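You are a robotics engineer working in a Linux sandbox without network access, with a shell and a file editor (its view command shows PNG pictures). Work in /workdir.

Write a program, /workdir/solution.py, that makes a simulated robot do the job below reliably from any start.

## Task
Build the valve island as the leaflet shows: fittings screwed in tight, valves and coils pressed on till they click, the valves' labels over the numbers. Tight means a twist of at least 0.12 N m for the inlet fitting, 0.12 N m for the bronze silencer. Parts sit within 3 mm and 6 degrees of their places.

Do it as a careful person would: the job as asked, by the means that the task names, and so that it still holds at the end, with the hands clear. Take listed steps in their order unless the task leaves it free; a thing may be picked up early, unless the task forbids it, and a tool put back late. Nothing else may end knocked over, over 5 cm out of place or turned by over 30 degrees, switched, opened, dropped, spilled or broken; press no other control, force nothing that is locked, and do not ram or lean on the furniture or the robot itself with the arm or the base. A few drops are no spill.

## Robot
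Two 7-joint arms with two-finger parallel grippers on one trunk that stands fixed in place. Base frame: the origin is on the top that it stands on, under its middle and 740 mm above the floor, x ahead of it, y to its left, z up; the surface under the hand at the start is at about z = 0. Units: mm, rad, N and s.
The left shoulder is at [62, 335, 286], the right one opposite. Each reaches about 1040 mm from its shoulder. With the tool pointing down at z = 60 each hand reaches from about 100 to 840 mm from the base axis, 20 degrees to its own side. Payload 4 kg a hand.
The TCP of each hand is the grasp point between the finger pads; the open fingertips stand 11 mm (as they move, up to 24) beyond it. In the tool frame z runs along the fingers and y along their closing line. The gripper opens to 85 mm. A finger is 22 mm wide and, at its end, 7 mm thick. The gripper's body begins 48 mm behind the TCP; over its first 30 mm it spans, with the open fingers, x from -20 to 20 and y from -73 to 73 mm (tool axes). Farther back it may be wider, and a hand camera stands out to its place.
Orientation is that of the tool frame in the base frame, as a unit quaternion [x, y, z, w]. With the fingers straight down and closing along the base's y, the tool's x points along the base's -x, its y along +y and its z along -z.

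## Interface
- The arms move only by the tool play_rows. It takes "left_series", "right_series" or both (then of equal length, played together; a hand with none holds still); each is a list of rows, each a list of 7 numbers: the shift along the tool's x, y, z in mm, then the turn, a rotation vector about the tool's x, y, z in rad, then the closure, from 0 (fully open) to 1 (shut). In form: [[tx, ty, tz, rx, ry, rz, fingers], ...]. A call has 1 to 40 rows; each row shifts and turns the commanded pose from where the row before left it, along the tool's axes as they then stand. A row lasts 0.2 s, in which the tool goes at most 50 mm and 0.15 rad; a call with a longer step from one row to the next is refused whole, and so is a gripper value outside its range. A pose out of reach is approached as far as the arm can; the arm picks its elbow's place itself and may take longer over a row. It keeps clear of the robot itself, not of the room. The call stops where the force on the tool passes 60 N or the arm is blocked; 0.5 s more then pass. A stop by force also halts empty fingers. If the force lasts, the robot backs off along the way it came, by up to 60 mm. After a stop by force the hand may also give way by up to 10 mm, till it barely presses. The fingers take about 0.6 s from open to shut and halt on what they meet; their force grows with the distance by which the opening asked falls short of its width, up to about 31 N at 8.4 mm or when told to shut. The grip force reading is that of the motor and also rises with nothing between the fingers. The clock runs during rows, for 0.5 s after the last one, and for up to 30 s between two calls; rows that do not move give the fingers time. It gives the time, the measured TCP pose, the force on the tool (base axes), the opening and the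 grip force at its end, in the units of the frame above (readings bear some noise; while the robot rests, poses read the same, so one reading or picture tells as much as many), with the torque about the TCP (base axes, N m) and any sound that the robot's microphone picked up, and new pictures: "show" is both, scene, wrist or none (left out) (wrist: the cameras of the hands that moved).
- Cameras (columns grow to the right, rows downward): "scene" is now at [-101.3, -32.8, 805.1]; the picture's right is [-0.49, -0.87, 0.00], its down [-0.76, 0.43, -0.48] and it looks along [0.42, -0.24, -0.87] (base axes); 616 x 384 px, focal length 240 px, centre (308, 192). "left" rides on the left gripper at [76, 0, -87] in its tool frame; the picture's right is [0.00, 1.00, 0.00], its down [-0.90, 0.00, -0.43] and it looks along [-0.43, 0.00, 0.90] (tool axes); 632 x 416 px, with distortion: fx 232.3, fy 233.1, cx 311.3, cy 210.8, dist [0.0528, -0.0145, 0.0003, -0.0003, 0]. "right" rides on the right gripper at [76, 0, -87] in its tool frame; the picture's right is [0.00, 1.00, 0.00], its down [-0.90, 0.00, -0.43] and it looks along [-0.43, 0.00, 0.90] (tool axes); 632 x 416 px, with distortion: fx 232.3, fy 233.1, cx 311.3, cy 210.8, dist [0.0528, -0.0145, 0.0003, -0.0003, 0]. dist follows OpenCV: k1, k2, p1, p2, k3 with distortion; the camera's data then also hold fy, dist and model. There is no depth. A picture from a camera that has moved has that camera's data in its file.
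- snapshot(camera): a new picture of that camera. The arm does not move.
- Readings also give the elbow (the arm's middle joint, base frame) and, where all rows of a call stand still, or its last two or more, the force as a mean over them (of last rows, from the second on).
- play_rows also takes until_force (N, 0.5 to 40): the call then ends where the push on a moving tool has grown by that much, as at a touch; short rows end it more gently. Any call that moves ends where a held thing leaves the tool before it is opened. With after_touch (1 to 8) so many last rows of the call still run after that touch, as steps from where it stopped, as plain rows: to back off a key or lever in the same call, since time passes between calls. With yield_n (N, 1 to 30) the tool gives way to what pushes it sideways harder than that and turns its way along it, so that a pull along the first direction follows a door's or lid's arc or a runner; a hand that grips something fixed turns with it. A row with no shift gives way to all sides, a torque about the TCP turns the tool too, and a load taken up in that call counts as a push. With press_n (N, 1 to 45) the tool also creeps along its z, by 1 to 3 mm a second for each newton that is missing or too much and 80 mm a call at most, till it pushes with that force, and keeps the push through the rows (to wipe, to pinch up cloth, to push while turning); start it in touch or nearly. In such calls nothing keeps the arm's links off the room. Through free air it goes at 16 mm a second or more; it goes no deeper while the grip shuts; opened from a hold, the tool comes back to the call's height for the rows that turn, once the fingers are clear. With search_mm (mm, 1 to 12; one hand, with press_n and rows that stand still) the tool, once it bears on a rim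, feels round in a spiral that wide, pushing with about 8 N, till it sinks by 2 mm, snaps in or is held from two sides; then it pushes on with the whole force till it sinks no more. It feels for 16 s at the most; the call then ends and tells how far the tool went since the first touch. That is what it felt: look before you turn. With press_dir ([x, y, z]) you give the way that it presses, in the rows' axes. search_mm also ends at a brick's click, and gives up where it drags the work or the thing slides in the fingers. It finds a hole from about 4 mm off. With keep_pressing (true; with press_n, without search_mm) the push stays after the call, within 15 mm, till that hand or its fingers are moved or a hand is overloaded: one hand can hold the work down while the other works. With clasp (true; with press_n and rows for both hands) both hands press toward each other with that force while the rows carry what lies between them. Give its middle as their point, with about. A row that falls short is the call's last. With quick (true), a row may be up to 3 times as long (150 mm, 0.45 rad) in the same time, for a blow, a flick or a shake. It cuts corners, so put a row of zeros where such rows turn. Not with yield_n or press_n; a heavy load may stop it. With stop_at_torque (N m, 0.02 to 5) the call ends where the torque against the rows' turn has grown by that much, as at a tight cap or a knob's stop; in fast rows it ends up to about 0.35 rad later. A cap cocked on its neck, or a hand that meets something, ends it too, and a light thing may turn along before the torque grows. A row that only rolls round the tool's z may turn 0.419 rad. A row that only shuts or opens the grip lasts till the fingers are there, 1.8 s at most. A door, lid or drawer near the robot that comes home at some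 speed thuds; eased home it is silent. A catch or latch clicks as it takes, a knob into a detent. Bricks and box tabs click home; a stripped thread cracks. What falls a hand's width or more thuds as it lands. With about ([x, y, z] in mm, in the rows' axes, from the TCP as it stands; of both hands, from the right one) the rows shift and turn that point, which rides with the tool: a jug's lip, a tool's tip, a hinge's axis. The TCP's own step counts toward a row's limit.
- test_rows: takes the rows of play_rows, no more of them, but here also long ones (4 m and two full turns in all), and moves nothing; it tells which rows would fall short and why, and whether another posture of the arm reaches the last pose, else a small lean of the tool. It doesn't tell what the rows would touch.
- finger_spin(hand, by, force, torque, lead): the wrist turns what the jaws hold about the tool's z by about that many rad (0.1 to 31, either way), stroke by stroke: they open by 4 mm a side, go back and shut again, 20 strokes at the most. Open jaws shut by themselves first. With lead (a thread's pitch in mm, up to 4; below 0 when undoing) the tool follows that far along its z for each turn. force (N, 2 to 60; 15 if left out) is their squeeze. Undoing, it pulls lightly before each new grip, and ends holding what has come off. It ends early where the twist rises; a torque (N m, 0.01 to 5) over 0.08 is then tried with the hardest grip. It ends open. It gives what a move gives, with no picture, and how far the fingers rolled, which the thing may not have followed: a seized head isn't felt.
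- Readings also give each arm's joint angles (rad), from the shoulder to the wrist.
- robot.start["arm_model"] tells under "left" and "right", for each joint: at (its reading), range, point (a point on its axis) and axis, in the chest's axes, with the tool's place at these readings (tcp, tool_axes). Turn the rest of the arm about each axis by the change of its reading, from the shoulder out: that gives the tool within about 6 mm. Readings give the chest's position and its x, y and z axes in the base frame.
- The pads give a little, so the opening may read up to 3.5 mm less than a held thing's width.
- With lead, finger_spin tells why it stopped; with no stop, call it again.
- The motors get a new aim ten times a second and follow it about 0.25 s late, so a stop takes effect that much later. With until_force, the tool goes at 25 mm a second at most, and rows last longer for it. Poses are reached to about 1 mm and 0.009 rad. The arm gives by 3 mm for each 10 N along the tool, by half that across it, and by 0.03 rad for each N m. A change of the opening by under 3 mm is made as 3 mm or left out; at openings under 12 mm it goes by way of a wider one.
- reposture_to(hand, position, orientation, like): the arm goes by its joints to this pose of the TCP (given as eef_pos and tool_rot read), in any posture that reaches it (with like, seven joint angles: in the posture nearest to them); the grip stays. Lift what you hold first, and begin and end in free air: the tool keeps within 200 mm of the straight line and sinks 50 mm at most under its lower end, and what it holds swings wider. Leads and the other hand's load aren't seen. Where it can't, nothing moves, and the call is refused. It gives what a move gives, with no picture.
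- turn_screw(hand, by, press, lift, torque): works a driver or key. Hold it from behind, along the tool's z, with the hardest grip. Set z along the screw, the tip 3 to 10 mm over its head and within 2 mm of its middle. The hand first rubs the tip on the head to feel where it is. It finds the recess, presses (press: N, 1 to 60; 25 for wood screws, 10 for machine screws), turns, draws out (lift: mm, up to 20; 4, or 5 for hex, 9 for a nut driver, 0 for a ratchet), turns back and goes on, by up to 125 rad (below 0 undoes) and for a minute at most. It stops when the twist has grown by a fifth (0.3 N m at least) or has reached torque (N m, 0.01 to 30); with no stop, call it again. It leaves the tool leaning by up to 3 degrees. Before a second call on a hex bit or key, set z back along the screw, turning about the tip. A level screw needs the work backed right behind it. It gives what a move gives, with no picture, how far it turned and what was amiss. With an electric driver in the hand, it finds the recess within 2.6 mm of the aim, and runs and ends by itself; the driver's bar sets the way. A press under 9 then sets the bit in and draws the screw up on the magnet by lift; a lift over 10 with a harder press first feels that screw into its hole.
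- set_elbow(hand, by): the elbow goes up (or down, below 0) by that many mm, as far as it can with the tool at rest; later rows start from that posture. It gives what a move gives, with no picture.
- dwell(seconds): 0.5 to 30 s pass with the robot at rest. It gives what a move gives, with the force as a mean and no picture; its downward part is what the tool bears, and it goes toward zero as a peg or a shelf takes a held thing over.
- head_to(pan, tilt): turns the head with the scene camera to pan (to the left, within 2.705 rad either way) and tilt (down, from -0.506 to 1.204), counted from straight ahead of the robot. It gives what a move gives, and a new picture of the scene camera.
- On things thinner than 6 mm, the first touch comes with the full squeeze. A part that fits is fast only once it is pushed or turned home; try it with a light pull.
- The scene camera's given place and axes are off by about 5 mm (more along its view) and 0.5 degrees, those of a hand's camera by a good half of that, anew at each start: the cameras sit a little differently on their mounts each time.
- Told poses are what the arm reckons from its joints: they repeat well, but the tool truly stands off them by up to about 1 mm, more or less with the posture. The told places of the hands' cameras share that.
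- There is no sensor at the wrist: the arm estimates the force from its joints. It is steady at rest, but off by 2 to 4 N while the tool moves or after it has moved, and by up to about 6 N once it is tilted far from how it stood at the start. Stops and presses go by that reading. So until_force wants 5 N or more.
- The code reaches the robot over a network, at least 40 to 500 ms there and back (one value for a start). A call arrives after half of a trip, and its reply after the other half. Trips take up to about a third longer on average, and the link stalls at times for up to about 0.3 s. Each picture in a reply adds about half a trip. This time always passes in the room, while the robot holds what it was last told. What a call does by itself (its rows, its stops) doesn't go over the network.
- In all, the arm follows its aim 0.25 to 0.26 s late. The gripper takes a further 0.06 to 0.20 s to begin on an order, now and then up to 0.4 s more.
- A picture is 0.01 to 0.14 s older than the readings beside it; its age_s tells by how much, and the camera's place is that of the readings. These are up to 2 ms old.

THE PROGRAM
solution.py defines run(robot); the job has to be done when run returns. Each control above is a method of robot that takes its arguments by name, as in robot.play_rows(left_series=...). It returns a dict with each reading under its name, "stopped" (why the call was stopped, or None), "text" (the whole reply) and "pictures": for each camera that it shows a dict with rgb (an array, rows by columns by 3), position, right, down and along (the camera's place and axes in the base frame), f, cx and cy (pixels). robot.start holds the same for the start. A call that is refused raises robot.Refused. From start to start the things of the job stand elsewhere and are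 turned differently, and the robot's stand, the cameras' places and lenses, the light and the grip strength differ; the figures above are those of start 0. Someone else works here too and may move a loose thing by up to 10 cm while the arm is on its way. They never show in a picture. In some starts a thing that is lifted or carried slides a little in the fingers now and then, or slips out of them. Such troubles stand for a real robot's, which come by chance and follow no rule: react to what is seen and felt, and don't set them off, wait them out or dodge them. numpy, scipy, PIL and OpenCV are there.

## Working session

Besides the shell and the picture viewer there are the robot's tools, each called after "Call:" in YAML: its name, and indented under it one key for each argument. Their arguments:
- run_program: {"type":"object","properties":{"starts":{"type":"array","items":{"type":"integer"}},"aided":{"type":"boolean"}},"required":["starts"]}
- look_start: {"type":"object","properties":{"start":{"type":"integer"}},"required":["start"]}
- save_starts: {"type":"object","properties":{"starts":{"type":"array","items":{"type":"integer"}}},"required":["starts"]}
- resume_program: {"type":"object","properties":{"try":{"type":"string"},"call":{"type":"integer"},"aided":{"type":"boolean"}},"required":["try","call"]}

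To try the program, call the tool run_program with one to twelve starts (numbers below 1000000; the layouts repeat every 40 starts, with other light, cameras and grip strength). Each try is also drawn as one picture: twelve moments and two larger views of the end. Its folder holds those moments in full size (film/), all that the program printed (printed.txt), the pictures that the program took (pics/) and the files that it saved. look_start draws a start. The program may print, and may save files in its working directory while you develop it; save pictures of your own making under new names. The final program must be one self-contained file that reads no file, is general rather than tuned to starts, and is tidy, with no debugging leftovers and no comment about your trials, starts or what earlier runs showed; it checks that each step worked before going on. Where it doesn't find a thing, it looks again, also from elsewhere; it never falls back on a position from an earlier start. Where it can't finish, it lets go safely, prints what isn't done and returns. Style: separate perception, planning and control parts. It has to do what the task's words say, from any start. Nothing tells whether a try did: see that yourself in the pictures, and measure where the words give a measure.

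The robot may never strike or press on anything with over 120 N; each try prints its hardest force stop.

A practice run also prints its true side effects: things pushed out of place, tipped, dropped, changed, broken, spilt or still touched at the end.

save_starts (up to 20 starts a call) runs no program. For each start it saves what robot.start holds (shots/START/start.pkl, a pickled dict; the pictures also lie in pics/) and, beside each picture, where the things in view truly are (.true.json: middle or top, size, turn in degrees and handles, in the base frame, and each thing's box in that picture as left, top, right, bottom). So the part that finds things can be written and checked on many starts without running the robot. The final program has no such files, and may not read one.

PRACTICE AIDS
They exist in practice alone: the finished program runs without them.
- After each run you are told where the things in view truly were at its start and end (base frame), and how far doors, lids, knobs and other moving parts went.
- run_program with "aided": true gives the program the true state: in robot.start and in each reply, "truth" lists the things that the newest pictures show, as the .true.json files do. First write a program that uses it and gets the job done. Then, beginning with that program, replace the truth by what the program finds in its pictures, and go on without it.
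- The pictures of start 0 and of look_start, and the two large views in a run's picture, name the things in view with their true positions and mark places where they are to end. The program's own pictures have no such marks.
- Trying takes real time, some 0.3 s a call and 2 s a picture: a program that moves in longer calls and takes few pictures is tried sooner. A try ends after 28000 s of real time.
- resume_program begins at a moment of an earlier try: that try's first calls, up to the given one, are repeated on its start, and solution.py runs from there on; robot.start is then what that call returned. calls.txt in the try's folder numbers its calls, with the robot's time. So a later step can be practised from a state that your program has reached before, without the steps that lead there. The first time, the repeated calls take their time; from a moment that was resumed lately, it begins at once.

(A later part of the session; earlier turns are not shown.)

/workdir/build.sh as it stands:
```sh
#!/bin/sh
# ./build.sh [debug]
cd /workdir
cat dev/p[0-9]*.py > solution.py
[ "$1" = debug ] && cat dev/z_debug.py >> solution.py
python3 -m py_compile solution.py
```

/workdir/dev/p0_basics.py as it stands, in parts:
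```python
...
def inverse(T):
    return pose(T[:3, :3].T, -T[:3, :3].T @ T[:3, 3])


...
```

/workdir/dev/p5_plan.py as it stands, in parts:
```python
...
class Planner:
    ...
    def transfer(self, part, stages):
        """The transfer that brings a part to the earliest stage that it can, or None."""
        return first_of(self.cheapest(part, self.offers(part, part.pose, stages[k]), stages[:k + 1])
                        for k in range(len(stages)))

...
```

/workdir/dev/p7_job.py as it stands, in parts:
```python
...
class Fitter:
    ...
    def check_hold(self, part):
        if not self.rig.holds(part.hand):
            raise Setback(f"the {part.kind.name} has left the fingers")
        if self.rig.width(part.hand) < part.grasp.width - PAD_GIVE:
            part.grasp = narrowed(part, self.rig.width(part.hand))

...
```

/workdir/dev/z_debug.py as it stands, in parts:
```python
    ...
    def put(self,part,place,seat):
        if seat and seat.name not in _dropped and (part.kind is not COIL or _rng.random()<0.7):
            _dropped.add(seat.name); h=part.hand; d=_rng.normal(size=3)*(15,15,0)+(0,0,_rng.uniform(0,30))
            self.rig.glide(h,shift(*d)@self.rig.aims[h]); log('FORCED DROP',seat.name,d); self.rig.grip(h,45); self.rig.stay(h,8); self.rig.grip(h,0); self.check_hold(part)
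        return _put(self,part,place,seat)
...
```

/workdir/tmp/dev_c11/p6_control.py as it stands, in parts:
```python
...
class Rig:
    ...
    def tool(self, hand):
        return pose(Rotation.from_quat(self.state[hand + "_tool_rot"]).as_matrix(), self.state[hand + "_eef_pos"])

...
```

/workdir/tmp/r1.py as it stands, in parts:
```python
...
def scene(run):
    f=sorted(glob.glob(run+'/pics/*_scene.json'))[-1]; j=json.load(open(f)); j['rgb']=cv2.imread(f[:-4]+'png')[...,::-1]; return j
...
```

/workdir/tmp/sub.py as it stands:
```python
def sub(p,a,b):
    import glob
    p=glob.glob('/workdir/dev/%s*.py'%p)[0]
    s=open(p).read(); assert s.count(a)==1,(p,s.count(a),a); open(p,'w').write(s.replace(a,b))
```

```bash
cd /workdir && python3 - <<'E'
import sys
sys.path.insert(0,'tmp')
from sub import sub
sub('p7','''            self.check_hold(part)
            part.pose = self.rig.tool(hand) @ inverse(part.grasp.tool)
''','''            self.check_hold(part)
            if part.grasp.may_turn:
                return self.put(part, transfer.place, None)
            part.pose = self.rig.tool(hand) @ inverse(part.grasp.tool)
''')
sub('p7','''        """Carries the held part as far through the stages as can be, and puts it there."""
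''','''        """Carries the held part as far through the stages as can be, and puts it there.

        A last look tells how it sits in the fingers; a part that was snatched is set down by feel alone.
        """
''')
E
./build.sh debug; cp -r dev tmp/dev_c12a
```

```text
(no output)
```

Call:
run_program:
  starts: [90,91,141,105,147,108,122,146,200,201,215,109]
  aided: true

```text
start 90: the program ran to its end; ended at 2574 s after 1066 calls; force stops 0; side effects: none; picture: runs/041_start90/film.png
truly, at the start (base frame, mm): red valve middle [400.0, 95.0, 10.0], turned -81.0 degrees; white valve middle [169.0, 352.0, 10.0], turned 128.0 degrees; blue valve middle [287.0, 268.0, 10.0], turned -85.0 degrees; yellow valve middle [120.0, 117.0, 10.0], turned -149.0 degrees; green valve middle [434.0, 327.0, 10.0], turned 144.0 degrees; orange valve middle [533.0, 324.0, 10.0], turned 137.0 degrees; solenoid coil middle [161.0, -241.0, 11.0], turned 167.0 degrees; solenoid coil middle [134.0, -301.0, 11.0], turned -123.0 degrees; solenoid coil middle [295.0, -368.0, 11.0], turned -148.0 degrees; solenoid coil middle [123.0, -81.0, 11.0], turned 23.0 degrees; solenoid coil middle [200.0, -171.0, 11.0], turned -23.0 degrees; solenoid coil middle [324.0, -248.0, 11.0], turned 44.0 degrees; solenoid coil middle [499.0, -377.0, 11.0], turned 115.0 degrees; solenoid coil middle [373.0, -242.0, 11.0], turned 87.0 degrees; inlet fitting middle [67.0, -114.0, 12.0], turned 14.0 degrees; bronze silencer middle [369.0, -80.0, 11.0], turned -11.0 degrees
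truly, at the end (base frame, mm): red valve middle [265.0, 65.0, 54.0], turned -90.0 degrees; white valve middle [265.0, 27.0, 54.0], turned -90.0 degrees; blue valve middle [265.0, -11.0, 54.0], turned -90.0 degrees; yellow valve middle [265.0, -49.0, 54.0], turned -90.0 degrees; green valve middle [265.0, -87.0, 54.0], turned -90.0 degrees; orange valve middle [265.0, -125.0, 54.0], turned -90.0 degrees; solenoid coil middle [292.0, 27.0, 67.0], turned -132.0 degrees; solenoid coil middle [292.0, -49.0, 67.0], turned -92.0 degrees; solenoid coil middle [292.0, -87.0, 67.0], turned -176.0 degrees; solenoid coil middle [238.0, 65.0, 67.0], turned 53.0 degrees; solenoid coil middle [292.0, 65.0, 67.0], turned -24.0 degrees; solenoid coil middle [292.0, -11.0, 67.0], turned 64.0 degrees; solenoid coil middle [292.0, -125.0, 67.0], turned 56.0 degrees; solenoid coil middle [238.0, -11.0, 67.0], turned 16.0 degrees; solenoid coil middle [238.0, -125.0, 67.0], turned -122.0 degrees; inlet fitting middle [265.0, 113.0, 40.0], turned 60.0 degrees
The valve island is built.

start 91: the program ran to its end; ended at 89 s after 25 calls; force stops 0; side effects: none; picture: runs/041_start91/film.png
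truly, at the start (base frame, mm): red valve middle [374.0, 130.0, 10.0], turned 102.0 degrees; blue valve middle [340.0, 376.0, 10.0], turned -76.0 degrees; yellow valve middle [99.0, 137.0, 10.0], turned -135.0 degrees; green valve middle [450.0, 246.0, 10.0], turned 89.0 degrees; orange valve middle [467.0, 436.0, 10.0], turned -23.0 degrees; solenoid coil middle [373.0, -172.0, 11.0], turned -24.0 degrees; solenoid coil middle [426.0, -16.0, 11.0], turned -150.0 degrees; solenoid coil middle [517.0, -243.0, 11.0], turned 117.0 degrees; solenoid coil middle [448.0, 151.0, 11.0], turned 132.0 degrees; solenoid coil middle [177.0, -9.0, 11.0], turned 28.0 degrees; solenoid coil middle [296.0, -134.0, 11.0], turned -111.0 degrees; solenoid coil middle [150.0, 60.0, 11.0], turned 31.0 degrees; solenoid coil middle [352.0, -26.0, 11.0], turned 78.0 degrees; solenoid coil middle [211.0, -103.0, 11.0], turned 39.0 degrees; inlet fitting middle [488.0, -330.0, 12.0], turned 107.0 degrees; bronze silencer middle [524.0, -166.0, 11.0], turned -38.0 degrees
truly, at the end (base frame, mm): red valve middle [374.0, 130.0, 10.0], turned 102.0 degrees; blue valve middle [340.0, 376.0, 10.0], turned -76.0 degrees; yellow valve middle [99.0, 137.0, 10.0], turned -135.0 degrees; green valve middle [450.0, 246.0, 10.0], turned 89.0 degrees; orange valve middle [467.0, 436.0, 10.0], turned -23.0 degrees; solenoid coil middle [373.0, -172.0, 11.0], turned -24.0 degrees; solenoid coil middle [426.0, -16.0, 11.0], turned -150.0 degrees; solenoid coil middle [517.0, -243.0, 11.0], turned 117.0 degrees; solenoid coil middle [448.0, 151.0, 11.0], turned 132.0 degrees; solenoid coil middle [177.0, -9.0, 11.0], turned 28.0 degrees; solenoid coil middle [296.0, -134.0, 11.0], turned -111.0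 degrees; solenoid coil middle [150.0, 60.0, 11.0], turned 31.0 degrees; solenoid coil middle [352.0, -26.0, 11.0], turned 78.0 degrees; solenoid coil middle [211.0, -103.0, 11.0], turned 39.0 degrees; inlet fitting middle [488.0, -330.0, 12.0], turned 107.0 degrees; bronze silencer middle [524.0, -166.0, 11.0], turned -38.0 degrees
Gave up: the right arm did not reach its posture: None

start 141: the program ran to its end; ended at 1847 s after 738 calls; force stops 0; side effects: none; picture: runs/041_start141/film.png
truly, at the start (base frame, mm): red valve middle [491.0, 290.0, 10.0], turned 142.0 degrees; white valve middle [59.0, 113.0, 10.0], turned 11.0 degrees; blue valve middle [75.0, -155.0, 10.0], turned 8.0 degrees; yellow valve middle [221.0, 302.0, 10.0], turned 158.0 degrees; green valve middle [131.0, -6.0, 10.0], turned -55.0 degrees; orange valve middle [309.0, 148.0, 10.0], turned 76.0 degrees; solenoid coil middle [323.0, 43.0, 11.0], turned 100.0 degrees; solenoid coil middle [157.0, -173.0, 11.0], turned 167.0 degrees; solenoid coil middle [48.0, -251.0, 11.0], turned -17.0 degrees; solenoid coil middle [398.0, -140.0, 11.0], turned -10.0 degrees; solenoid coil middle [224.0, -351.0, 11.0], turned -4.0 degrees; solenoid coil middle [368.0, -517.0, 11.0], turned 45.0 degrees; solenoid coil middle [340.0, -241.0, 11.0], turned 101.0 degrees; solenoid coil middle [317.0, -19.0, 11.0], turned 121.0 degrees; solenoid coil middle [400.0, -233.0, 11.0], turned -24.0 degrees; inlet fitting middle [168.0, -305.0, 12.0], turned 52.0 degrees
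truly, at the end (base frame, mm): red valve middle [215.0, 15.0, 54.0], turned -90.0 degrees; white valve middle [215.0, -23.0, 54.0], turned -90.0 degrees; blue valve middle [215.0, -61.0, 54.0], turned -90.0 degrees; yellow valve middle [215.0, -99.0, 54.0], turned -90.0 degrees; green valve middle [215.0, -137.0, 54.0], turned -90.0 degrees; orange valve middle [215.0, -175.0, 54.0], turned -90.0 degrees; solenoid coil middle [242.0, -23.0, 67.0], turned 100.0 degrees; solenoid coil middle [242.0, 16.0, 67.0], turned -160.0 degrees; solenoid coil middle [242.0, -99.0, 67.0], turned 162.0 degrees; solenoid coil middle [242.0, -61.0, 67.0], turned -11.0 degrees; solenoid coil middle [242.0, -175.0, 67.0], turned 25.0 degrees; solenoid coil middle [188.0, -175.0, 67.0], turned 165.0 degrees; solenoid coil middle [188.0, -61.0, 67.0], turned 71.0 degrees; solenoid coil middle [188.0, 15.0, 67.0], turned 122.0 degrees; solenoid coil middle [242.0, -137.0, 67.0], turned -52.0 degrees; inlet fitting middle [215.0, 63.0, 40.0], turned 120.0 degrees
The valve island is built.

start 105: the program ran to its end; ended at 2043 s after 945 calls; force stops 0; side effects: none; picture: runs/041_start105/film.png
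truly, at the start (base frame, mm): red valve middle [114.0, -5.0, 10.0], turned -85.0 degrees; white valve middle [310.0, 216.0, 10.0], turned 98.0 degrees; blue valve middle [156.0, 306.0, 10.0], turned 157.0 degrees; yellow valve middle [307.0, 89.0, 10.0], turned -172.0 degrees; green valve middle [72.0, 144.0, 10.0], turned 125.0 degrees; orange valve middle [395.0, -69.0, 10.0], turned 97.0 degrees; solenoid coil middle [322.0, -143.0, 11.0], turned 18.0 degrees; solenoid coil middle [139.0, -338.0, 11.0], turned -97.0 degrees; solenoid coil middle [241.0, -398.0, 11.0], turned -61.0 degrees; solenoid coil middle [191.0, -88.0, 11.0], turned 178.0 degrees; solenoid coil middle [376.0, -152.0, 11.0], turned 90.0 degrees; solenoid coil middle [234.0, -553.0, 11.0], turned 15.0 degrees; solenoid coil middle [112.0, -174.0, 11.0], turned 45.0 degrees; solenoid coil middle [436.0, -221.0, 11.0], turned 154.0 degrees; inlet fitting middle [149.0, -271.0, 12.0], turned -95.0 degrees; bronze silencer middle [334.0, -245.0, 11.0], turned -57.0 degrees
truly, at the end (base frame, mm): red valve middle [265.0, -35.0, 54.0], turned -90.0 degrees; white valve middle [265.0, -73.0, 54.0], turned -90.0 degrees; blue valve middle [265.0, -111.0, 54.0], turned -90.0 degrees; yellow valve middle [265.0, -149.0, 54.0], turned -90.0 degrees; green valve middle [265.0, -187.0, 54.0], turned -90.0 degrees; orange valve middle [265.0, -225.0, 54.0], turned -90.0 degrees; solenoid coil middle [292.0, -35.0, 67.0], turned -12.0 degrees; solenoid coil middle [292.0, -149.0, 67.0], turned -38.0 degrees; solenoid coil middle [292.0, -187.0, 67.0], turned -62.0 degrees; solenoid coil middle [238.0, -35.0, 67.0], turned 178.0 degrees; solenoid coil middle [292.0, -73.0, 67.0], turned 55.0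 degrees; solenoid coil middle [238.0, -225.0, 67.0], turned -146.0 degrees; solenoid coil middle [292.0, -225.0, 67.0], turned 135.0 degrees; solenoid coil middle [292.0, -111.0, 67.0], turned 74.0 degrees; solenoid coil middle [238.0, -111.0, 67.0], turned 165.0 degrees; inlet fitting middle [265.0, 13.0, 40.0], turned -172.0 degrees
The valve island is built.

start 147: the program ran to its end; ended at 2369 s after 802 calls; force stops 1, the hardest at 75 N; side effects: none; picture: runs/041_start147/film.png
truly, at the start (base frame, mm): red valve middle [386.0, 29.0, 10.0], turned 0.0 degrees; white valve middle [201.0, 204.0, 10.0], turned 117.0 degrees; blue valve middle [164.0, -52.0, 10.0], turned -124.0 degrees; yellow valve middle [160.0, 341.0, 10.0], turned 115.0 degrees; green valve middle [457.0, 259.0, 10.0], turned 25.0 degrees; orange valve middle [61.0, 168.0, 10.0], turned -106.0 degrees; solenoid coil middle [215.0, -443.0, 11.0], turned 102.0 degrees; solenoid coil middle [305.0, -391.0, 11.0], turned -28.0 degrees; solenoid coil middle [409.0, -154.0, 11.0], turned -15.0 degrees; solenoid coil middle [104.0, -186.0, 11.0], turned 120.0 degrees; solenoid coil middle [183.0, -375.0, 11.0], turned -132.0 degrees; solenoid coil middle [359.0, -334.0, 11.0], turned 133.0 degrees; solenoid coil middle [431.0, -73.0, 11.0], turned -4.0 degrees; solenoid coil middle [211.0, -212.0, 11.0], turned -106.0 degrees; solenoid coil middle [338.0, -229.0, 11.0], turned 69.0 degrees; inlet fitting middle [259.0, -293.0, 12.0], turned -90.0 degrees
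truly, at the end (base frame, mm): red valve middle [265.0, 65.0, 54.0], turned -90.0 degrees; white valve middle [298.0, -652.0, 10.0], turned -55.0 degrees; blue valve middle [164.0, -52.0, 10.0], turned -124.0 degrees; yellow valve middle [160.0, 341.0, 10.0], turned 115.0 degrees; green valve middle [457.0, 259.0, 10.0], turned 25.0 degrees; orange valve middle [61.0, 168.0, 10.0], turned -106.0 degrees; solenoid coil middle [215.0, -443.0, 11.0], turned 102.0 degrees; solenoid coil middle [305.0, -391.0, 11.0], turned -28.0 degrees; solenoid coil middle [409.0, -154.0, 11.0], turned -15.0 degrees; solenoid coil middle [104.0, -186.0, 11.0], turned 120.0 degrees; solenoid coil middle [183.0, -375.0, 11.0], turned -132.0 degrees; solenoid coil middle [359.0, -334.0, 11.0], turned 133.0 degrees; solenoid coil middle [431.0, -73.0, 11.0], turned -4.0 degrees; solenoid coil middle [211.0, -212.0, 11.0], turned -106.0 degrees; solenoid coil middle [338.0, -229.0, 11.0], turned 69.0 degrees; inlet fitting middle [265.0, 113.0, 40.0], turned -61.0 degrees
Gave up: no white valve was found

start 108: the program ran to its end; ended at 1743 s after 733 calls; force stops 0; side effects: none; picture: runs/041_start108/film.png
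truly, at the start (base frame, mm): red valve middle [411.0, 307.0, 10.0], turned 145.0 degrees; white valve middle [165.0, 419.0, 10.0], turned 8.0 degrees; blue valve middle [426.0, 188.0, 10.0], turned 33.0 degrees; yellow valve middle [133.0, 193.0, 10.0], turned -171.0 degrees; green valve middle [498.0, 541.0, 10.0], turned -104.0 degrees; orange valve middle [309.0, 474.0, 10.0], turned -151.0 degrees; solenoid coil middle [120.0, -142.0, 11.0], turned 7.0 degrees; solenoid coil middle [116.0, 108.0, 11.0], turned 22.0 degrees; solenoid coil middle [349.0, 31.0, 11.0], turned 96.0 degrees; solenoid coil middle [295.0, -136.0, 11.0], turned 42.0 degrees; solenoid coil middle [311.0, -312.0, 11.0], turned 50.0 degrees; solenoid coil middle [202.0, -25.0, 11.0], turned 56.0 degrees; solenoid coil middle [418.0, -310.0, 11.0], turned 87.0 degrees; solenoid coil middle [134.0, -243.0, 11.0], turned -123.0 degrees; solenoid coil middle [212.0, -316.0, 11.0], turned 105.0 degrees; inlet fitting middle [135.0, 19.0, 12.0], turned 179.0 degrees
truly, at the end (base frame, mm): red valve middle [265.0, 215.0, 54.0], turned -90.0 degrees; white valve middle [265.0, 177.0, 54.0], turned -90.0 degrees; blue valve middle [265.0, 139.0, 54.0], turned -90.0 degrees; yellow valve middle [265.0, 101.0, 54.0], turned -90.0 degrees; green valve middle [265.0, 63.0, 54.0], turned -90.0 degrees; orange valve middle [265.0, 25.0, 54.0], turned -90.0 degrees; solenoid coil middle [292.0, 177.0, 67.0], turned 96.0 degrees; solenoid coil middle [238.0, 25.0, 67.0], turned 57.0 degrees; solenoid coil middle [238.0, 215.0, 67.0], turned 38.0 degrees; solenoid coil middle [292.0, 139.0, 67.0], turned 91.0 degrees; solenoid coil middle [292.0, 101.0, 67.0], turned -10.0 degrees; solenoid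 coil middle [292.0, 215.0, 67.0], turned 91.0 degrees; solenoid coil middle [292.0, 25.0, 67.0], turned 57.0 degrees; solenoid coil middle [238.0, 139.0, 67.0], turned -153.0 degrees; solenoid coil middle [292.0, 63.0, 67.0], turned 164.0 degrees; inlet fitting middle [265.0, 263.0, 40.0], turned 174.0 degrees
The valve island is built.

start 122: the program ran to its end; ended at 1713 s after 678 calls; force stops 0; side effects: none; picture: runs/041_start122/film.png
truly, at the start (base frame, mm): red valve middle [362.0, 125.0, 10.0], turned 76.0 degrees; white valve middle [259.0, 302.0, 10.0], turned 31.0 degrees; blue valve middle [116.0, 163.0, 10.0], turned -143.0 degrees; yellow valve middle [437.0, -82.0, 10.0], turned 128.0 degrees; green valve middle [113.0, 20.0, 10.0], turned -115.0 degrees; orange valve middle [444.0, 343.0, 10.0], turned 109.0 degrees; solenoid coil middle [334.0, 22.0, 11.0], turned 132.0 degrees; solenoid coil middle [355.0, -427.0, 11.0], turned 22.0 degrees; solenoid coil middle [125.0, -86.0, 11.0], turned -147.0 degrees; solenoid coil middle [437.0, 25.0, 11.0], turned -41.0 degrees; solenoid coil middle [171.0, -88.0, 11.0], turned -62.0 degrees; solenoid coil middle [526.0, -331.0, 11.0], turned -1.0 degrees; solenoid coil middle [192.0, -37.0, 11.0], turned 72.0 degrees; solenoid coil middle [260.0, -252.0, 11.0], turned -168.0 degrees; solenoid coil middle [368.0, -217.0, 11.0], turned -68.0 degrees; inlet fitting middle [214.0, -317.0, 12.0], turned -62.0 degrees
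truly, at the end (base frame, mm): red valve middle [265.0, 65.0, 54.0], turned -90.0 degrees; white valve middle [265.0, 27.0, 54.0], turned -90.0 degrees; blue valve middle [265.0, -11.0, 54.0], turned -90.0 degrees; yellow valve middle [265.0, -49.0, 54.0], turned -90.0 degrees; green valve middle [265.0, -87.0, 54.0], turned -90.0 degrees; orange valve middle [265.0, -125.0, 54.0], turned -90.0 degrees; solenoid coil middle [238.0, 65.0, 67.0], turned 132.0 degrees; solenoid coil middle [238.0, -125.0, 67.0], turned 27.0 degrees; solenoid coil middle [292.0, -49.0, 67.0], turned -87.0 degrees; solenoid coil middle [292.0, -11.0, 67.0], turned -101.0 degrees; solenoid coil middle [238.0, -11.0, 67.0], turned -68.0 degrees; solenoid coil middle [292.0, -124.0, 67.0], turned 150.0 degrees; solenoid coil middle [292.0, 27.0, 67.0], turned 132.0 degrees; solenoid coil middle [292.0, -87.0, 67.0], turned -138.0 degrees; solenoid coil middle [292.0, 65.0, 67.0], turned -98.0 degrees; inlet fitting middle [265.0, 113.0, 40.0], turned -50.0 degrees
The valve island is built.

start 146: the program ran to its end; ended at 2002 s after 786 calls; force stops 0; side effects: none; picture: runs/041_start146/film.png
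truly, at the start (base frame, mm): red valve middle [392.0, 318.0, 10.0], turned -81.0 degrees; white valve middle [332.0, 150.0, 10.0], turned 94.0 degrees; blue valve middle [379.0, 51.0, 10.0], turned 72.0 degrees; yellow valve middle [186.0, 441.0, 10.0], turned -158.0 degrees; green valve middle [459.0, 440.0, 10.0], turned 30.0 degrees; orange valve middle [53.0, 217.0, 10.0], turned -111.0 degrees; solenoid coil middle [350.0, -171.0, 11.0], turned -26.0 degrees; solenoid coil middle [96.0, 88.0, 11.0], turned -143.0 degrees; solenoid coil middle [127.0, -198.0, 11.0], turned 43.0 degrees; solenoid coil middle [335.0, -336.0, 11.0], turned -57.0 degrees; solenoid coil middle [261.0, -102.0, 11.0], turned 74.0 degrees; solenoid coil middle [518.0, -331.0, 11.0], turned -173.0 degrees; solenoid coil middle [458.0, -38.0, 11.0], turned -105.0 degrees; solenoid coil middle [500.0, -110.0, 11.0], turned -4.0 degrees; solenoid coil middle [370.0, -27.0, 11.0], turned -119.0 degrees; inlet fitting middle [406.0, 136.0, 12.0], turned -175.0 degrees
truly, at the end (base frame, mm): red valve middle [265.0, 215.0, 54.0], turned -90.0 degrees; white valve middle [265.0, 177.0, 54.0], turned -90.0 degrees; blue valve middle [265.0, 139.0, 54.0], turned -90.0 degrees; yellow valve middle [265.0, 101.0, 54.0], turned -90.0 degrees; green valve middle [265.0, 63.0, 54.0], turned -90.0 degrees; orange valve middle [265.0, 25.0, 54.0], turned -90.0 degrees; solenoid coil middle [238.0, 139.0, 67.0], turned -27.0 degrees; solenoid coil middle [238.0, 215.0, 67.0], turned -143.0 degrees; solenoid coil middle [292.0, 63.0, 67.0], turned 102.0 degrees; solenoid coil middle [292.0, 25.0, 67.0], turned -87.0 degrees; solenoid coil middle [292.0, 178.0, 67.0], turned 163.0 degrees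; solenoid coil middle [238.0, 25.0, 67.0], turned 98.0 degrees; solenoid coil middle [292.0, 139.0, 67.0], turned -75.0 degrees; solenoid coil middle [292.0, 101.0, 67.0], turned 25.0 degrees; solenoid coil middle [292.0, 215.0, 67.0], turned -90.0 degrees; inlet fitting middle [265.0, 263.0, 40.0], turned 31.0 degrees
The valve island is built.

start 200: the program ran to its end; ended at 3141 s after 1231 calls; force stops 1, the hardest at 60 N; side effects: none; picture: runs/041_start200/film.png
truly, at the start (base frame, mm): red valve middle [501.0, -64.0, 10.0], turned -147.0 degrees; white valve middle [145.0, 79.0, 10.0], turned -86.0 degrees; blue valve middle [165.0, -275.0, 10.0], turned 119.0 degrees; yellow valve middle [362.0, -161.0, 10.0], turned -89.0 degrees; green valve middle [280.0, 12.0, 10.0], turned -117.0 degrees; orange valve middle [110.0, -154.0, 10.0], turned -80.0 degrees; solenoid coil middle [450.0, -368.0, 11.0], turned -94.0 degrees; solenoid coil middle [314.0, -587.0, 11.0], turned 12.0 degrees; solenoid coil middle [553.0, -752.0, 11.0], turned -2.0 degrees; solenoid coil middle [433.0, -424.0, 11.0], turned -157.0 degrees; solenoid coil middle [523.0, -666.0, 11.0], turned 146.0 degrees; solenoid coil middle [413.0, -322.0, 11.0], turned 65.0 degrees; inlet fitting middle [462.0, -486.0, 12.0], turned 109.0 degrees; bronze silencer middle [336.0, -368.0, 11.0], turned -51.0 degrees; bronze silencer middle [350.0, -415.0, 11.0], turned 130.0 degrees; valve island leaflet middle [623.0, -406.0, 133.0], turned -94.0 degrees
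truly, at the end (base frame, mm): red valve middle [265.0, -235.0, 54.0], turned -90.0 degrees; white valve middle [265.0, -273.0, 54.0], turned -90.0 degrees; blue valve middle [265.0, -311.0, 54.0], turned -90.0 degrees; yellow valve middle [265.0, -349.0, 54.0], turned -90.0 degrees; green valve middle [265.0, -387.0, 54.0], turned -90.0 degrees; orange valve middle [265.0, -426.0, 54.0], turned -90.0 degrees; solenoid coil middle [292.0, -311.0, 67.0], turned -165.0 degrees; solenoid coil middle [238.0, -235.0, 67.0], turned -151.0 degrees; solenoid coil middle [238.0, -311.0, 67.0], turned -144.0 degrees; solenoid coil middle [292.0, -273.0, 67.0], turned 42.0 degrees; solenoid coil middle [292.0, -387.0, 67.0], turned 80.0 degrees; solenoid coil middle [292.0, -426.0, 67.0], turned 8.0 degrees; solenoid coil middle [292.0, -349.0, 67.0], turned -154.0 degrees; solenoid coil middle [238.0, -426.0, 67.0], turned -61.0 degrees; solenoid coil middle [292.0, -235.0, 67.0], turned -170.0 degrees; inlet fitting middle [265.0, -187.0, 40.0], turned -63.0 degrees
The valve island is built.

start 201: the program ran to its end; ended at 1736 s after 767 calls; force stops 0; side effects: none; picture: runs/041_start201/film.png
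truly, at the start (base frame, mm): red valve middle [319.0, 300.0, 10.0], turned -143.0 degrees; white valve middle [169.0, 385.0, 10.0], turned 111.0 degrees; blue valve middle [158.0, 158.0, 24.0], turned 0.0 degrees; yellow valve middle [399.0, 56.0, 10.0], turned 102.0 degrees; green valve middle [395.0, 389.0, 10.0], turned 7.0 degrees; orange valve middle [498.0, 404.0, 10.0], turned -64.0 degrees; solenoid coil middle [-19.0, -211.0, 11.0], turned -104.0 degrees; solenoid coil middle [218.0, -384.0, 11.0], turned 66.0 degrees; solenoid coil middle [205.0, -214.0, 11.0], turned -16.0 degrees; solenoid coil middle [280.0, -248.0, 11.0], turned 145.0 degrees; solenoid coil middle [146.0, -59.0, 11.0], turned 177.0 degrees; solenoid coil middle [307.0, -297.0, 11.0], turned -74.0 degrees; solenoid coil middle [278.0, -81.0, 11.0], turned 128.0 degrees; solenoid coil middle [274.0, -19.0, 11.0], turned 123.0 degrees; solenoid coil middle [315.0, -168.0, 11.0], turned 152.0 degrees; inlet fitting middle [390.0, -22.0, 12.0], turned -41.0 degrees
truly, at the end (base frame, mm): red valve middle [215.0, 115.0, 54.0], turned -90.0 degrees; white valve middle [215.0, 77.0, 54.0], turned -90.0 degrees; blue valve middle [215.0, 39.0, 54.0], turned -90.0 degrees; yellow valve middle [215.0, 1.0, 54.0], turned -90.0 degrees; green valve middle [215.0, -37.0, 54.0], turned -90.0 degrees; orange valve middle [215.0, -75.0, 54.0], turned -90.0 degrees; solenoid coil middle [242.0, -75.0, 67.0], turned -74.0 degrees; solenoid coil middle [188.0, -75.0, 67.0], turned 35.0 degrees; solenoid coil middle [188.0, 39.0, 67.0], turned -45.0 degrees; solenoid coil middle [242.0, 1.0, 67.0], turned 175.0 degrees; solenoid coil middle [242.0, 77.0, 67.0], turned -121.0 degrees; solenoid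 coil middle [242.0, -37.0, 67.0], turned -45.0 degrees; solenoid coil middle [242.0, 115.0, 67.0], turned 129.0 degrees; solenoid coil middle [188.0, 115.0, 67.0], turned 153.0 degrees; solenoid coil middle [242.0, 39.0, 67.0], turned 152.0 degrees; inlet fitting middle [215.0, 163.0, 40.0], turned -84.0 degrees
The valve island is built.

start 215: the program ran to its end; ended at 1651 s after 723 calls; force stops 0; side effects: none; picture: runs/041_start215/film.png
truly, at the start (base frame, mm): red valve middle [86.0, 64.0, 10.0], turned -40.0 degrees; white valve middle [248.0, 385.0, 10.0], turned 145.0 degrees; yellow valve middle [403.0, 356.0, 10.0], turned -87.0 degrees; green valve middle [428.0, 175.0, 10.0], turned -30.0 degrees; orange valve middle [74.0, 217.0, 10.0], turned -134.0 degrees; solenoid coil middle [182.0, 2.0, 11.0], turned -42.0 degrees; solenoid coil middle [295.0, -254.0, 11.0], turned -102.0 degrees; solenoid coil middle [360.0, -43.0, 11.0], turned 71.0 degrees; solenoid coil middle [191.0, -306.0, 11.0], turned 43.0 degrees; solenoid coil middle [102.0, -107.0, 11.0], turned 137.0 degrees; solenoid coil middle [291.0, -300.0, 11.0], turned 94.0 degrees; solenoid coil middle [332.0, 27.0, 11.0], turned -19.0 degrees; solenoid coil middle [365.0, -212.0, 11.0], turned 146.0 degrees; solenoid coil middle [400.0, -5.0, 11.0], turned 0.0 degrees; inlet fitting middle [347.0, 78.0, 12.0], turned 101.0 degrees; bronze silencer middle [106.0, -208.0, 11.0], turned 179.0 degrees
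truly, at the end (base frame, mm): red valve middle [265.0, 115.0, 54.0], turned -90.0 degrees; white valve middle [265.0, 77.0, 54.0], turned -90.0 degrees; blue valve middle [265.0, 39.0, 54.0], turned -90.0 degrees; yellow valve middle [265.0, 1.0, 54.0], turned -90.0 degrees; green valve middle [265.0, -37.0, 54.0], turned -90.0 degrees; orange valve middle [265.0, -75.0, 54.0], turned -90.0 degrees; solenoid coil middle [292.0, 77.0, 67.0], turned -101.0 degrees; solenoid coil middle [292.0, -37.0, 67.0], turned -73.0 degrees; solenoid coil middle [292.0, 115.0, 67.0], turned 71.0 degrees; solenoid coil middle [238.0, -75.0, 67.0], turned 13.0 degrees; solenoid coil middle [238.0, 39.0, 67.0], turned 166.0 degrees; solenoid coil middle [292.0, -75.0, 67.0], turned 154.0 degrees; solenoid coil middle [238.0, 115.0, 67.0], turned -49.0 degrees; solenoid coil middle [292.0, 1.0, 67.0], turned 174.0 degrees; solenoid coil middle [292.0, 39.0, 67.0], turned 0.0 degrees; inlet fitting middle [265.0, 163.0, 40.0], turned 145.0 degrees
The valve island is built.

start 109: the program ran to its end; ended at 1909 s after 814 calls; force stops 0; side effects: none; picture: runs/041_start109/film.png
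truly, at the start (base frame, mm): red valve middle [445.0, 453.0, 10.0], turned -48.0 degrees; white valve middle [323.0, 192.0, 10.0], turned 176.0 degrees; blue valve middle [343.0, 406.0, 10.0], turned -20.0 degrees; yellow valve middle [324.0, 307.0, 10.0], turned 27.0 degrees; green valve middle [98.0, 179.0, 10.0], turned 0.0 degrees; orange valve middle [173.0, 421.0, 10.0], turned 99.0 degrees; solenoid coil middle [318.0, -285.0, 11.0], turned 11.0 degrees; solenoid coil middle [242.0, -407.0, 11.0], turned 65.0 degrees; solenoid coil middle [345.0, -90.0, 11.0], turned -10.0 degrees; solenoid coil middle [319.0, -16.0, 11.0], turned 57.0 degrees; solenoid coil middle [289.0, -97.0, 11.0], turned 121.0 degrees; solenoid coil middle [323.0, -191.0, 11.0], turned -19.0 degrees; solenoid coil middle [123.0, -96.0, 11.0], turned -17.0 degrees; solenoid coil middle [245.0, -312.0, 11.0], turned 10.0 degrees; inlet fitting middle [350.0, 35.0, 12.0], turned -179.0 degrees; bronze silencer middle [528.0, -117.0, 11.0], turned -41.0 degrees
truly, at the end (base frame, mm): red valve middle [215.0, 165.0, 54.0], turned -90.0 degrees; white valve middle [215.0, 127.0, 54.0], turned -90.0 degrees; blue valve middle [215.0, 89.0, 54.0], turned -90.0 degrees; yellow valve middle [215.0, 51.0, 54.0], turned -90.0 degrees; green valve middle [215.0, 13.0, 54.0], turned -90.0 degrees; orange valve middle [215.0, -25.0, 54.0], turned -90.0 degrees; solenoid coil middle [242.0, 51.0, 67.0], turned 71.0 degrees; solenoid coil middle [188.0, -25.0, 67.0], turned 125.0 degrees; solenoid coil middle [242.0, 89.0, 67.0], turned -40.0 degrees; solenoid coil middle [188.0, 165.0, 67.0], turned -32.0 degrees; solenoid coil middle [242.0, 165.0, 67.0], turned 61.0 degrees; solenoid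 coil middle [188.0, 89.0, 67.0], turned 99.0 degrees; solenoid coil middle [242.0, 126.0, 67.0], turned 73.0 degrees; solenoid coil middle [242.0, -25.0, 67.0], turned 129.0 degrees; solenoid coil middle [242.0, 13.0, 67.0], turned 70.0 degrees; inlet fitting middle [215.0, 213.0, 40.0], turned 138.0 degrees
The valve island is built.
```

```bash
cd /workdir; cat runs/041_start91/log.txt | cut -c1-260; for s in 90 141 105 147 108 122 146 200 201 215 109; do echo "== $s: $(grep -c 'Setback' runs/041_start$s/log.txt)"; grep 'Setback' runs/041_start$s/log.txt | sed 's/>> Setback: //; s/.*the held thing left.*/SLIP/' | cut -c1-70 | sort | uniq -c | sort -rn | tr '\n' ';' | tr -s ' '; echo; done
```

```text
  1 3 play l [497.5 218.8 346.1] w 85.2 F [0.1, -0.5, 0.4]
  2 6 repo l [284.9 647.6 342.3] w 85.2 F [1.4, 0.2, 0.1]
  3 9 repo l [-129.2  601.   360.1] w 85.2 F [0.3, 0.0, 1.0]
  4 10 play r [ 496.4 -219.   333.7] w 85.2 F [1.3, -0.2, -1.8]
  5 14 repo r [ 283.3 -648.1  336.7] w 85.2 F [0.5, 0.1, 0.2]
  6 17 repo r [-128.3 -600.7  360.2] w 85.2 F [2.7, -1.9, 0.9]
  9 28 repo r [-148.7 -348.4  160.5] w 85.2 F [0.4, -2.4, 2.5]
  10 view r [-206.  -448.4  186.5] cpu 5
  11 39 repo r [-160.1 -308.3  171.7] w 85.2 F [2.4, -1.3, 1.1]
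  12 view r [-121.6 -285.7  281.1] cpu 7
  13 48 repo r [ -31.5 -677.7  360.3] w 85.2 F [1.8, -0.4, -0.3]
  14 51 repo r [ 287.2 -544.4  373.3] w 85.2 F [1.5, -0.5, -0.7]
  15 56 repo r [ 311.8 -249.1  381.3] w 85.2 F [1.3, -2.8, 0.6]
  16 62 repo r [ -71.1 -222.1  380.4] w 85.2 F [2.6, 0.6, -1.4]
  17 65 repo r [-148.8 -207.6  160. ] w 85.2 F [2.8, 0.1, 1.6]
  18 view r [-206.6 -108.1  186.8] cpu 12
  21 79 repo r [ -71.1 -222.6  380.6] w 85.2 F [0.5, 0.5, -1.7]
  22 82 repo r [ 116.6 -169.9  379.6] w 85.2 F [0.5, 0.7, 0.7]
  23 85 repo r [440.1 -82.2 369.7] w 85.2 F [1.7, 0.3, -0.1]
  24 87 repo r [ 742.5 -301.   220.2] w 84.0 F [-41.5, 14.7, 2.0]
>> Gave up: the right arm did not reach its posture: None
  25 89 play r [ 737.8 -306.   243.6] w 85.2 F [-2.8, 0.2, -0.5] stopped in row 3 (right hand): the arm was blocked (hand on something outside); the commanded pose is now the measured one
>> Not done: inlet fitting, silencer 1, silencer 2, red valve at station 1, white valve at station 2, blue valve at station 3, yellow valve at station 4, green valve at station 5, orange valve at station 6, rear coil at station 1, front coil at station 1, rear
END cpu 18
== 90: 5
 2 the silencer is not where it was; 2 SLIP; 1 the silencer wants another grasp;
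== 141: 1
 1 the yellow valve wants another grasp;
== 105: 10
 8 SLIP; 1 the silencer wants another grasp; 1 the fingers missed the silencer;
== 147: 3
 2 SLIP; 1 the silencer is not tight yet;
== 108: 6
 5 SLIP; 1 the inlet fitting wants another grasp;
== 122: 1
 1 the fingers missed the inlet fitting;
== 146: 8
 3 the fingers met something by the yellow valve; 1 the white valve wants another grasp; 1 the silencer wants another grasp; 1 the red valve wants another grasp; 1 the fingers missed the red valve; 1 the blue valve wants another grasp;
== 200: 11
 5 SLIP; 3 the silencer is not where it was; 1 the silencer wants another grasp; 1 the silencer is not tight yet; 1 the right hand fell short: stopped in row 4 (right hand): the force on;
== 201: 5
 3 the left hand fell short: out of reach; 1 the blue valve is not where it was; 1 SLIP;
== 215: 3
 2 the green valve wants another grasp; 1 the fingers missed the inlet fitting;
== 109: 4
 3 SLIP; 1 the green valve wants another grasp;
```

```bash
cd /workdir && awk '/red valve at station 1 is fitted/{f=1} f{print; if(++n>60) exit}' runs/041_start147/log.txt | cut -c1-230; grep -n "60 N\|passed\|too high\|over " runs/041_start147/log.txt runs/041_start200/log.txt | cut -c1-250 | head
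```

```text
>> The red valve at station 1 is fitted.
TAKE white valve [221.8 211.1  10. ] z[-0.94, -0.34, 0.0] x110 right tool [168.  219.6  28.8] z[0.4, 0.14, -0.91] x-160 w 9 16 -> upright [315. 255.   0.] label 3.5 cpu 100
  282 948 play r [263.8  63.7 137.6] w 24.4 F [-1.2, 1.0, 1.0]
  283 956 repo r [142.6 210.2  87.6] w 24.4 F [0.2, 0.1, -0.1]
  284 view r [ 38.4 171.2 135.3] cpu 100
  285 958 play r [152.  215.8  72.2] w 24.4 F [-0.3, 1.2, -0.8]
  286 960 play r [171.6 221.7  28.5] w 24.4 F [0.3, 1.7, -0.8] {'until_force': 7}
  287 961 play r [171.5 221.7  28.6] w 8.8 F [0.1, 1.6, -0.6]
  288 963 play r [171.2 221.7  93.8] w 8.8 F [0.4, 0.4, -1.1]
  289 966 play r [171.  221.8 133.3] w 8.8 F [0.0, 0.5, -1.4]
  290 972 repo r [ 329.6 -139.5  180.1] w 8.8 F [0.0, 0.5, -0.7]
  291 979 repo r [231.7 144.  167. ] w 8.8 F [-1.0, 2.5, 1.4]
  REFUSED right reposture_to was refused: it found no way there; nothing moved [231.7, 144.0, 167.0] [0.44, 0.66, -0.38, 2.04, -1.31, 0.7, -1.58] [341.0, 236.0, 113.0] [0.26, 1.09, -0.81, 2.01, -2.59, 0.52, -2.6]
  292 983 repo r [282.5 217.3 168.5] w 8.8 F [-1.5, 1.9, 2.2]
  293 985 repo r [341.2 236.6 111.6] w 8.8 F [-0.1, 2.6, 2.0]
  294 view r [338.9 189.2 222.9] cpu 103
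    in hand [-0.1 -0.1 -0.3] tip 0 paint 0.75 edge 0.67 share 0.51
    place off [0. 0. 0.]
PUT white valve [315. 255.   0.] z[0.0, 0.0, 1.0] x0 tool [341.1 236.8  47.6] z[-0.0, 0.91, -0.42] x90 None
  295 987 play r [340.7 236.8 100. ] w 8.8 F [0.4, 1.6, 2.1]
  296 988 play r [341.3 236.8  61.1] w 8.8 F [0.1, 1.8, 2.6]
  297 990 play r [341.6 237.3  46.8] w 8.8 F [0.3, 3.0, 4.9] {'until_force': 7}
  298 991 play r [341.1 237.2  46.4] w 15.9 F [-0.5, 2.4, 6.2]
  299 992 play r [341.1 177.2  72.7] w 15.9 F [0.0, 1.6, 0.3]
  300 view r [338.8 129.6 184. ] cpu 104
TAKE white valve [311.4 253.5   0. ] z[0.0, 0.0, 1.0] x-1 right tool [311.4 253.5  39.3] z[0.0, 0.0, -1.0] x-1 w 20 16 -> seat [266.   25.7  30. ] label 2.1 cpu 106
  302 995 play r [340.9 177.8  72.3] w 36.0 F [0.1, 1.7, 0.5]
  303 996 play r [341.1 177.7 112.6] w 36.0 F [-0.7, 2.6, 2.2]
  304 1000 repo r [212.6 304.5 169.6] w 36.0 F [-1.8, 2.1, 2.0]
  305 1003 repo r [196.3 268.4 115.9] w 36.0 F [-1.4, 0.0, 1.8]
  306 1006 repo r [311.5 253.5 144.8] w 36.0 F [-1.3, 0.7, -0.2]
  307 1007 play r [311.7 253.3 104.6] w 36.0 F [-0.2, -0.3, 1.0]
  308 view r [392.7 253.8 194.5] cpu 106
  309 1009 play r [310.7 254.7  86.9] w 36.0 F [0.3, -0.1, 1.5]
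  310 1012 play r [310.6 254.9  38.9] w 36.0 F [-0.2, 0.8, 0.8] {'until_force': 7}
  311 1013 play r [310.7 255.   39.3] w 20.0 F [0.0, 1.1, 1.0]
  312 1015 play r [310.1 254.3 103.8] w 20.0 F [-1.3, 0.7, -0.3]
  313 1017 repo r [307.1 181.6 120.8] w 0.0 F [-0.7, -0.5, 0.1] stopped (right hand): the held thing left the tool; the commanded pose is now the measured one
>> Setback: the right arm did not reach its posture: stopped (right hand): the held thing left the tool; the commanded pose is now the measured one
    forget white valve [307.1 181.6  97.8]
  314 1018 play r [306.5 182.7 121.1] w 15.9 F [-0.5, -0.5, 0.8]
  315 view r [387.3 183.6 211.2] cpu 106
    found [('white valve', 'l', [304.0, 232.0], 0.5)] doubted []
SEARCH white valve
TAKE white valve [308.1 209.2  10. ] z[-0.19, 0.98, 0.0] x11 right tool [305.7 221.9  27. ] z[0.0, 0.0, -1.0] x11 w 26 16 -> lying [ 536.5 -380.3   10. ] label 2.0 cpu 110
  317 1023 play r [306.5 182.7 121. ] w 42.0 F [-0.5, -0.5, 0.7]
  318 1024 repo r [305.6 222.1  91.4] w 42.0 F [-1.3, 0.5, 1.0]
  319 view r [383.9 239.9 181.9] cpu 110
  320 1026 play r [305.9 221.4  74.7] w 42.0 F [-0.8, 1.4, -0.3]
  321 1029 play r [305.7 221.6  26.7] w 42.0 F [-1.5, -0.4, -1.8] {'until_force': 7}
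  322 1030 play r [305.7 221.5  26.6] w 26.0 F [-1.5, -0.7, -1.9]
  323 1031 play r [305.4 221.5  91.4] w 26.0 F [-1.2, -0.1, -1.9]
  324 1037 play r [305.1 220.7 331.4] w 26.0 F [0.4, -1.3, 0.8]
  325 1042 repo r [ 543.2 -392.2  332.2] w 26.0 F [-1.3, 0.4, -1.6]
  326 1044 play r [ 542.9 -391.5   91.2] w 26.0 F [-1.3, 0.5, -0.5]
  327 view r [ 474.  -433.5  181.4] cpu 114
    in hand [-0.2 -0.2 -0.1] tip 0 paint 0.92 edge 0.53 share 1.00
    place off [0. 0. 0.]
PUT white valve [ 536.5 -380.3   10. ] z[0.5, -0.87, 0.0] x-150 tool [ 542.9 -391.4   26.5] z[-0.0, -0.0, -1.0] x-150 None
  328 1046 play r [ 542.5 -391.3   79.1] w 26.0 F [-0.5, 0.9, -0.7]
  329 1048 play r [ 542.9 -391.1   40. ] w 26.0 F [-1.0, 0.4, -2.0]
runs/041_start147/log.txt:170:PUT silencer [ 515.1 -397.8   13.9] z[0.5, -0.86, -0.12] x-60 tool [ 525.9 -416.9   26.4] z[-0.06, 0.11, -0.99] x-60 None
runs/041_start147/log.txt:807:  745 2238 play l [659.2 193.3 235.1] w 85.2 F [-1.0, -1.2, 2.0] stopped in row 9 (left hand): the force on the tool passed its limit at 75 N (the readings are from after the stop); the commanded
runs/041_start200/log.txt:106:PUT silencer [ 264.9 -637.8   13.9] z[-0.5, -0.86, -0.12] x-120 tool [ 266.2 -635.8   30.1] z[0.04, 0.08, -1.0] x60 None
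runs/041_start200/log.txt:219:  188 804 play r [ 239.  -471.9   85.3] w 16.6 F [-1.8, 1.9, 0.0] stopped in row 4 (right hand): the force on the tool passed its limit at 60 N (the readings are from after the stop); the commande
runs/041_start200/log.txt:220:>> Setback: the right hand fell short: stopped in row 4 (right hand): the force on the tool passed its limit at 60 N (the readings are from after the stop); the commanded pose is now the measured one
runs/041_start200/log.txt:832:PUT yellow valve [495.  35.   0.] z[0.0, 0.0, 1.0] x-30 tool [508.1   5.5  48. ] z[0.45, 0.78, -0.42] x60 None
```

```bash
cd /workdir && ls runs/041_start91/pics; sed -n '/^def find_block/,/^def seeds/p' dev/p3*.py; python3 - <<'E'
import cv2,numpy as np,glob
fs=sorted(glob.glob('/workdir/runs/041_start91/pics/*scene.png'))
ims=[cv2.imread(f) for f in fs][:6]
while len(ims)%2: ims.append(ims[0]*0)
cv2.imwrite('/workdir/tmp/o.png',np.vstack([np.hstack(ims[k:k+2]) for k in range(0,len(ims),2)]))
E
```

```text
000_left.json
000_left.png
000_right.json
000_right.png
000_scene.json
000_scene.png
009_scene.json
009_scene.png
010_scene.json
010_scene.png
013_right.json
013_right.png
016_right.json
016_right.png
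025_right.json
025_right.png
026_scene.json
026_scene.png
027_scene.json
027_scene.png
def find_block(view, shape, centre, reach):
    """The likeliest pose of a long block of one paint within reach of a place, and its score (0 to 1)."""
    block, spacing = shape.solids[0], 5.0
    half = block.high.max(0)
    grid = ground(centre, reach + half[1], spacing, half[2])
    votes = (sample(view.paints[block.paint], view.project(grid)) - 0.5) * view.shows(grid, skip=shape)
    offsets, trials = ground((0, 0), spacing * (half[1] // spacing + 8), spacing), []
    for yaw in np.arange(-90, 90, 3) * DEG:
        outside = (np.abs(carry(turn(Z, -yaw), offsets)) - half)[..., :2].max(-1)
        inner, band = outside < 0, (outside >= 0) & (outside < 24)
        scores = cv2.filter2D(np.float32(votes), -1, inner / inner.sum() - band / band.sum(),
                              borderType=cv2.BORDER_CONSTANT)
        trials.append((shift(*grid.reshape(-1, 3)[scores.argmax(), :2]) @ turn(Z, yaw), float(scores.max())))
    return max(trials, key=lambda trial: trial[1])


def fit_block(view, shape, rough):
    """The exact pose of a block, whichever way round it lies, and how well its edges agree."""
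    starts = [rough @ shift(x, y) for x, y in product((-7, 0, 7), (-9, 0, 9))]
    near = max((refine_resting(view, shape, T, (5, 4, 3, 2)) for T in starts),
               key=lambda T: edge_support(view, shape, T))
    poses = [refine_resting(view, shape, near @ turn(Z, yaw), (4, 3, 2, 1.5, 1.2)) for yaw in (0, np.pi)]
    poses += [refine_resting(view, shape, start, (2, 1.5, 1.2))
              for T in poses for start in likeliest_near(view, shape, T)]
    return max(((T, edge_support(view, shape, T)) for T in poses), key=lambda fit: fit[1])


def label_evidence(view, kind, T):
    """Above zero where the picture has a coloured valve's label at its -x end, below at the other."""
    plain, painted = (next(np.array(mean[:2]) for paint, _, mean, _ in PAINT_CLOUDS if paint == wanted)
                      for wanted in ("pale", kind.paints[0]))
    for end in (-1, 1):
        points = carry(T, [(41 * end, y, z) for y in range(-5, 6, 2) for z in range(14, 21, 2)])
        square = unit(view.eye - points.mean(0)) @ T[:3, 0] * end
        if 12 * square / view.scale(points[0]) > 4 and view.shows(points, skip=kind.shape).all():
            hue = sample(view.colours, view.project(points))[:, :2].mean(0)
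            tint = (hue - plain) @ (painted - plain) / np.sum((painted - plain) ** 2)
            return end * float(np.clip((tint - 0.45) / 0.2, -1, 1))
    return 0.0


def stem_evidence(view, kind, T):
    """Above zero where the picture has a valve's only stem at its +x end, below at the other."""
    eye, evidence = carry(inverse(T), view.eye), 0.0
    for end in (-1, 1):
        points = carry(T, [(STEM_X * end, 0, z) for z in range(30, 45, 2)])
        behind = view.on_bench(points)
        free = view.shows(behind, skip=kind.shape) & ~VALVE_BODY.hides(carry(inverse(T), behind), eye, 2)
        pixels = view.project(points[free])
        evidence += end * (sample(view.paints["pale"], pixels) - sample(view.paints["mat"], pixels)).sum() / 6
    return float(evidence)


class HandCamera:
    """A hand's camera, whose true place on the hand is learnt from how it sees the open pads."""

    def __init__(self):
        self.place, self.pad_views, self.mat = HAND_CAMERA, [], None

    def learn(self, picture, width):
        if width < FULL_OPENING - 2 or len(self.pad_views) >= 4:
            return
        view, shape, told = View(picture, np.eye(4)), pads(width), inverse(HAND_CAMERA)
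        self.pad_views.append((view, shape, np.eye(4)))

        def fitted(start):
            return refine(self.pad_views, lambda values: twist(values) @ start,
                          (3, 3, 3, 0.002, 0.002, 0.002), (2.5, 2, 1.5, 1.2))

        def support(T):
            return sum(edge_support(view, shape, T) for view, shape, _ in self.pad_views)

        trials = np.array([shift(*offset) @ told for offset in lattice((7, 0.7), (7, 0.7), (14, 2))])
        starts = likeliest(view, shape, told, trials, 4) + [inverse(pose(HAND_CAMERA[:3, :3], self.place[:3, 3]))]
        self.place = inverse(max(map(fitted, starts), key=support))


def told_camera(picture):
    return aim(picture["along"], picture["right"], picture["position"])
```

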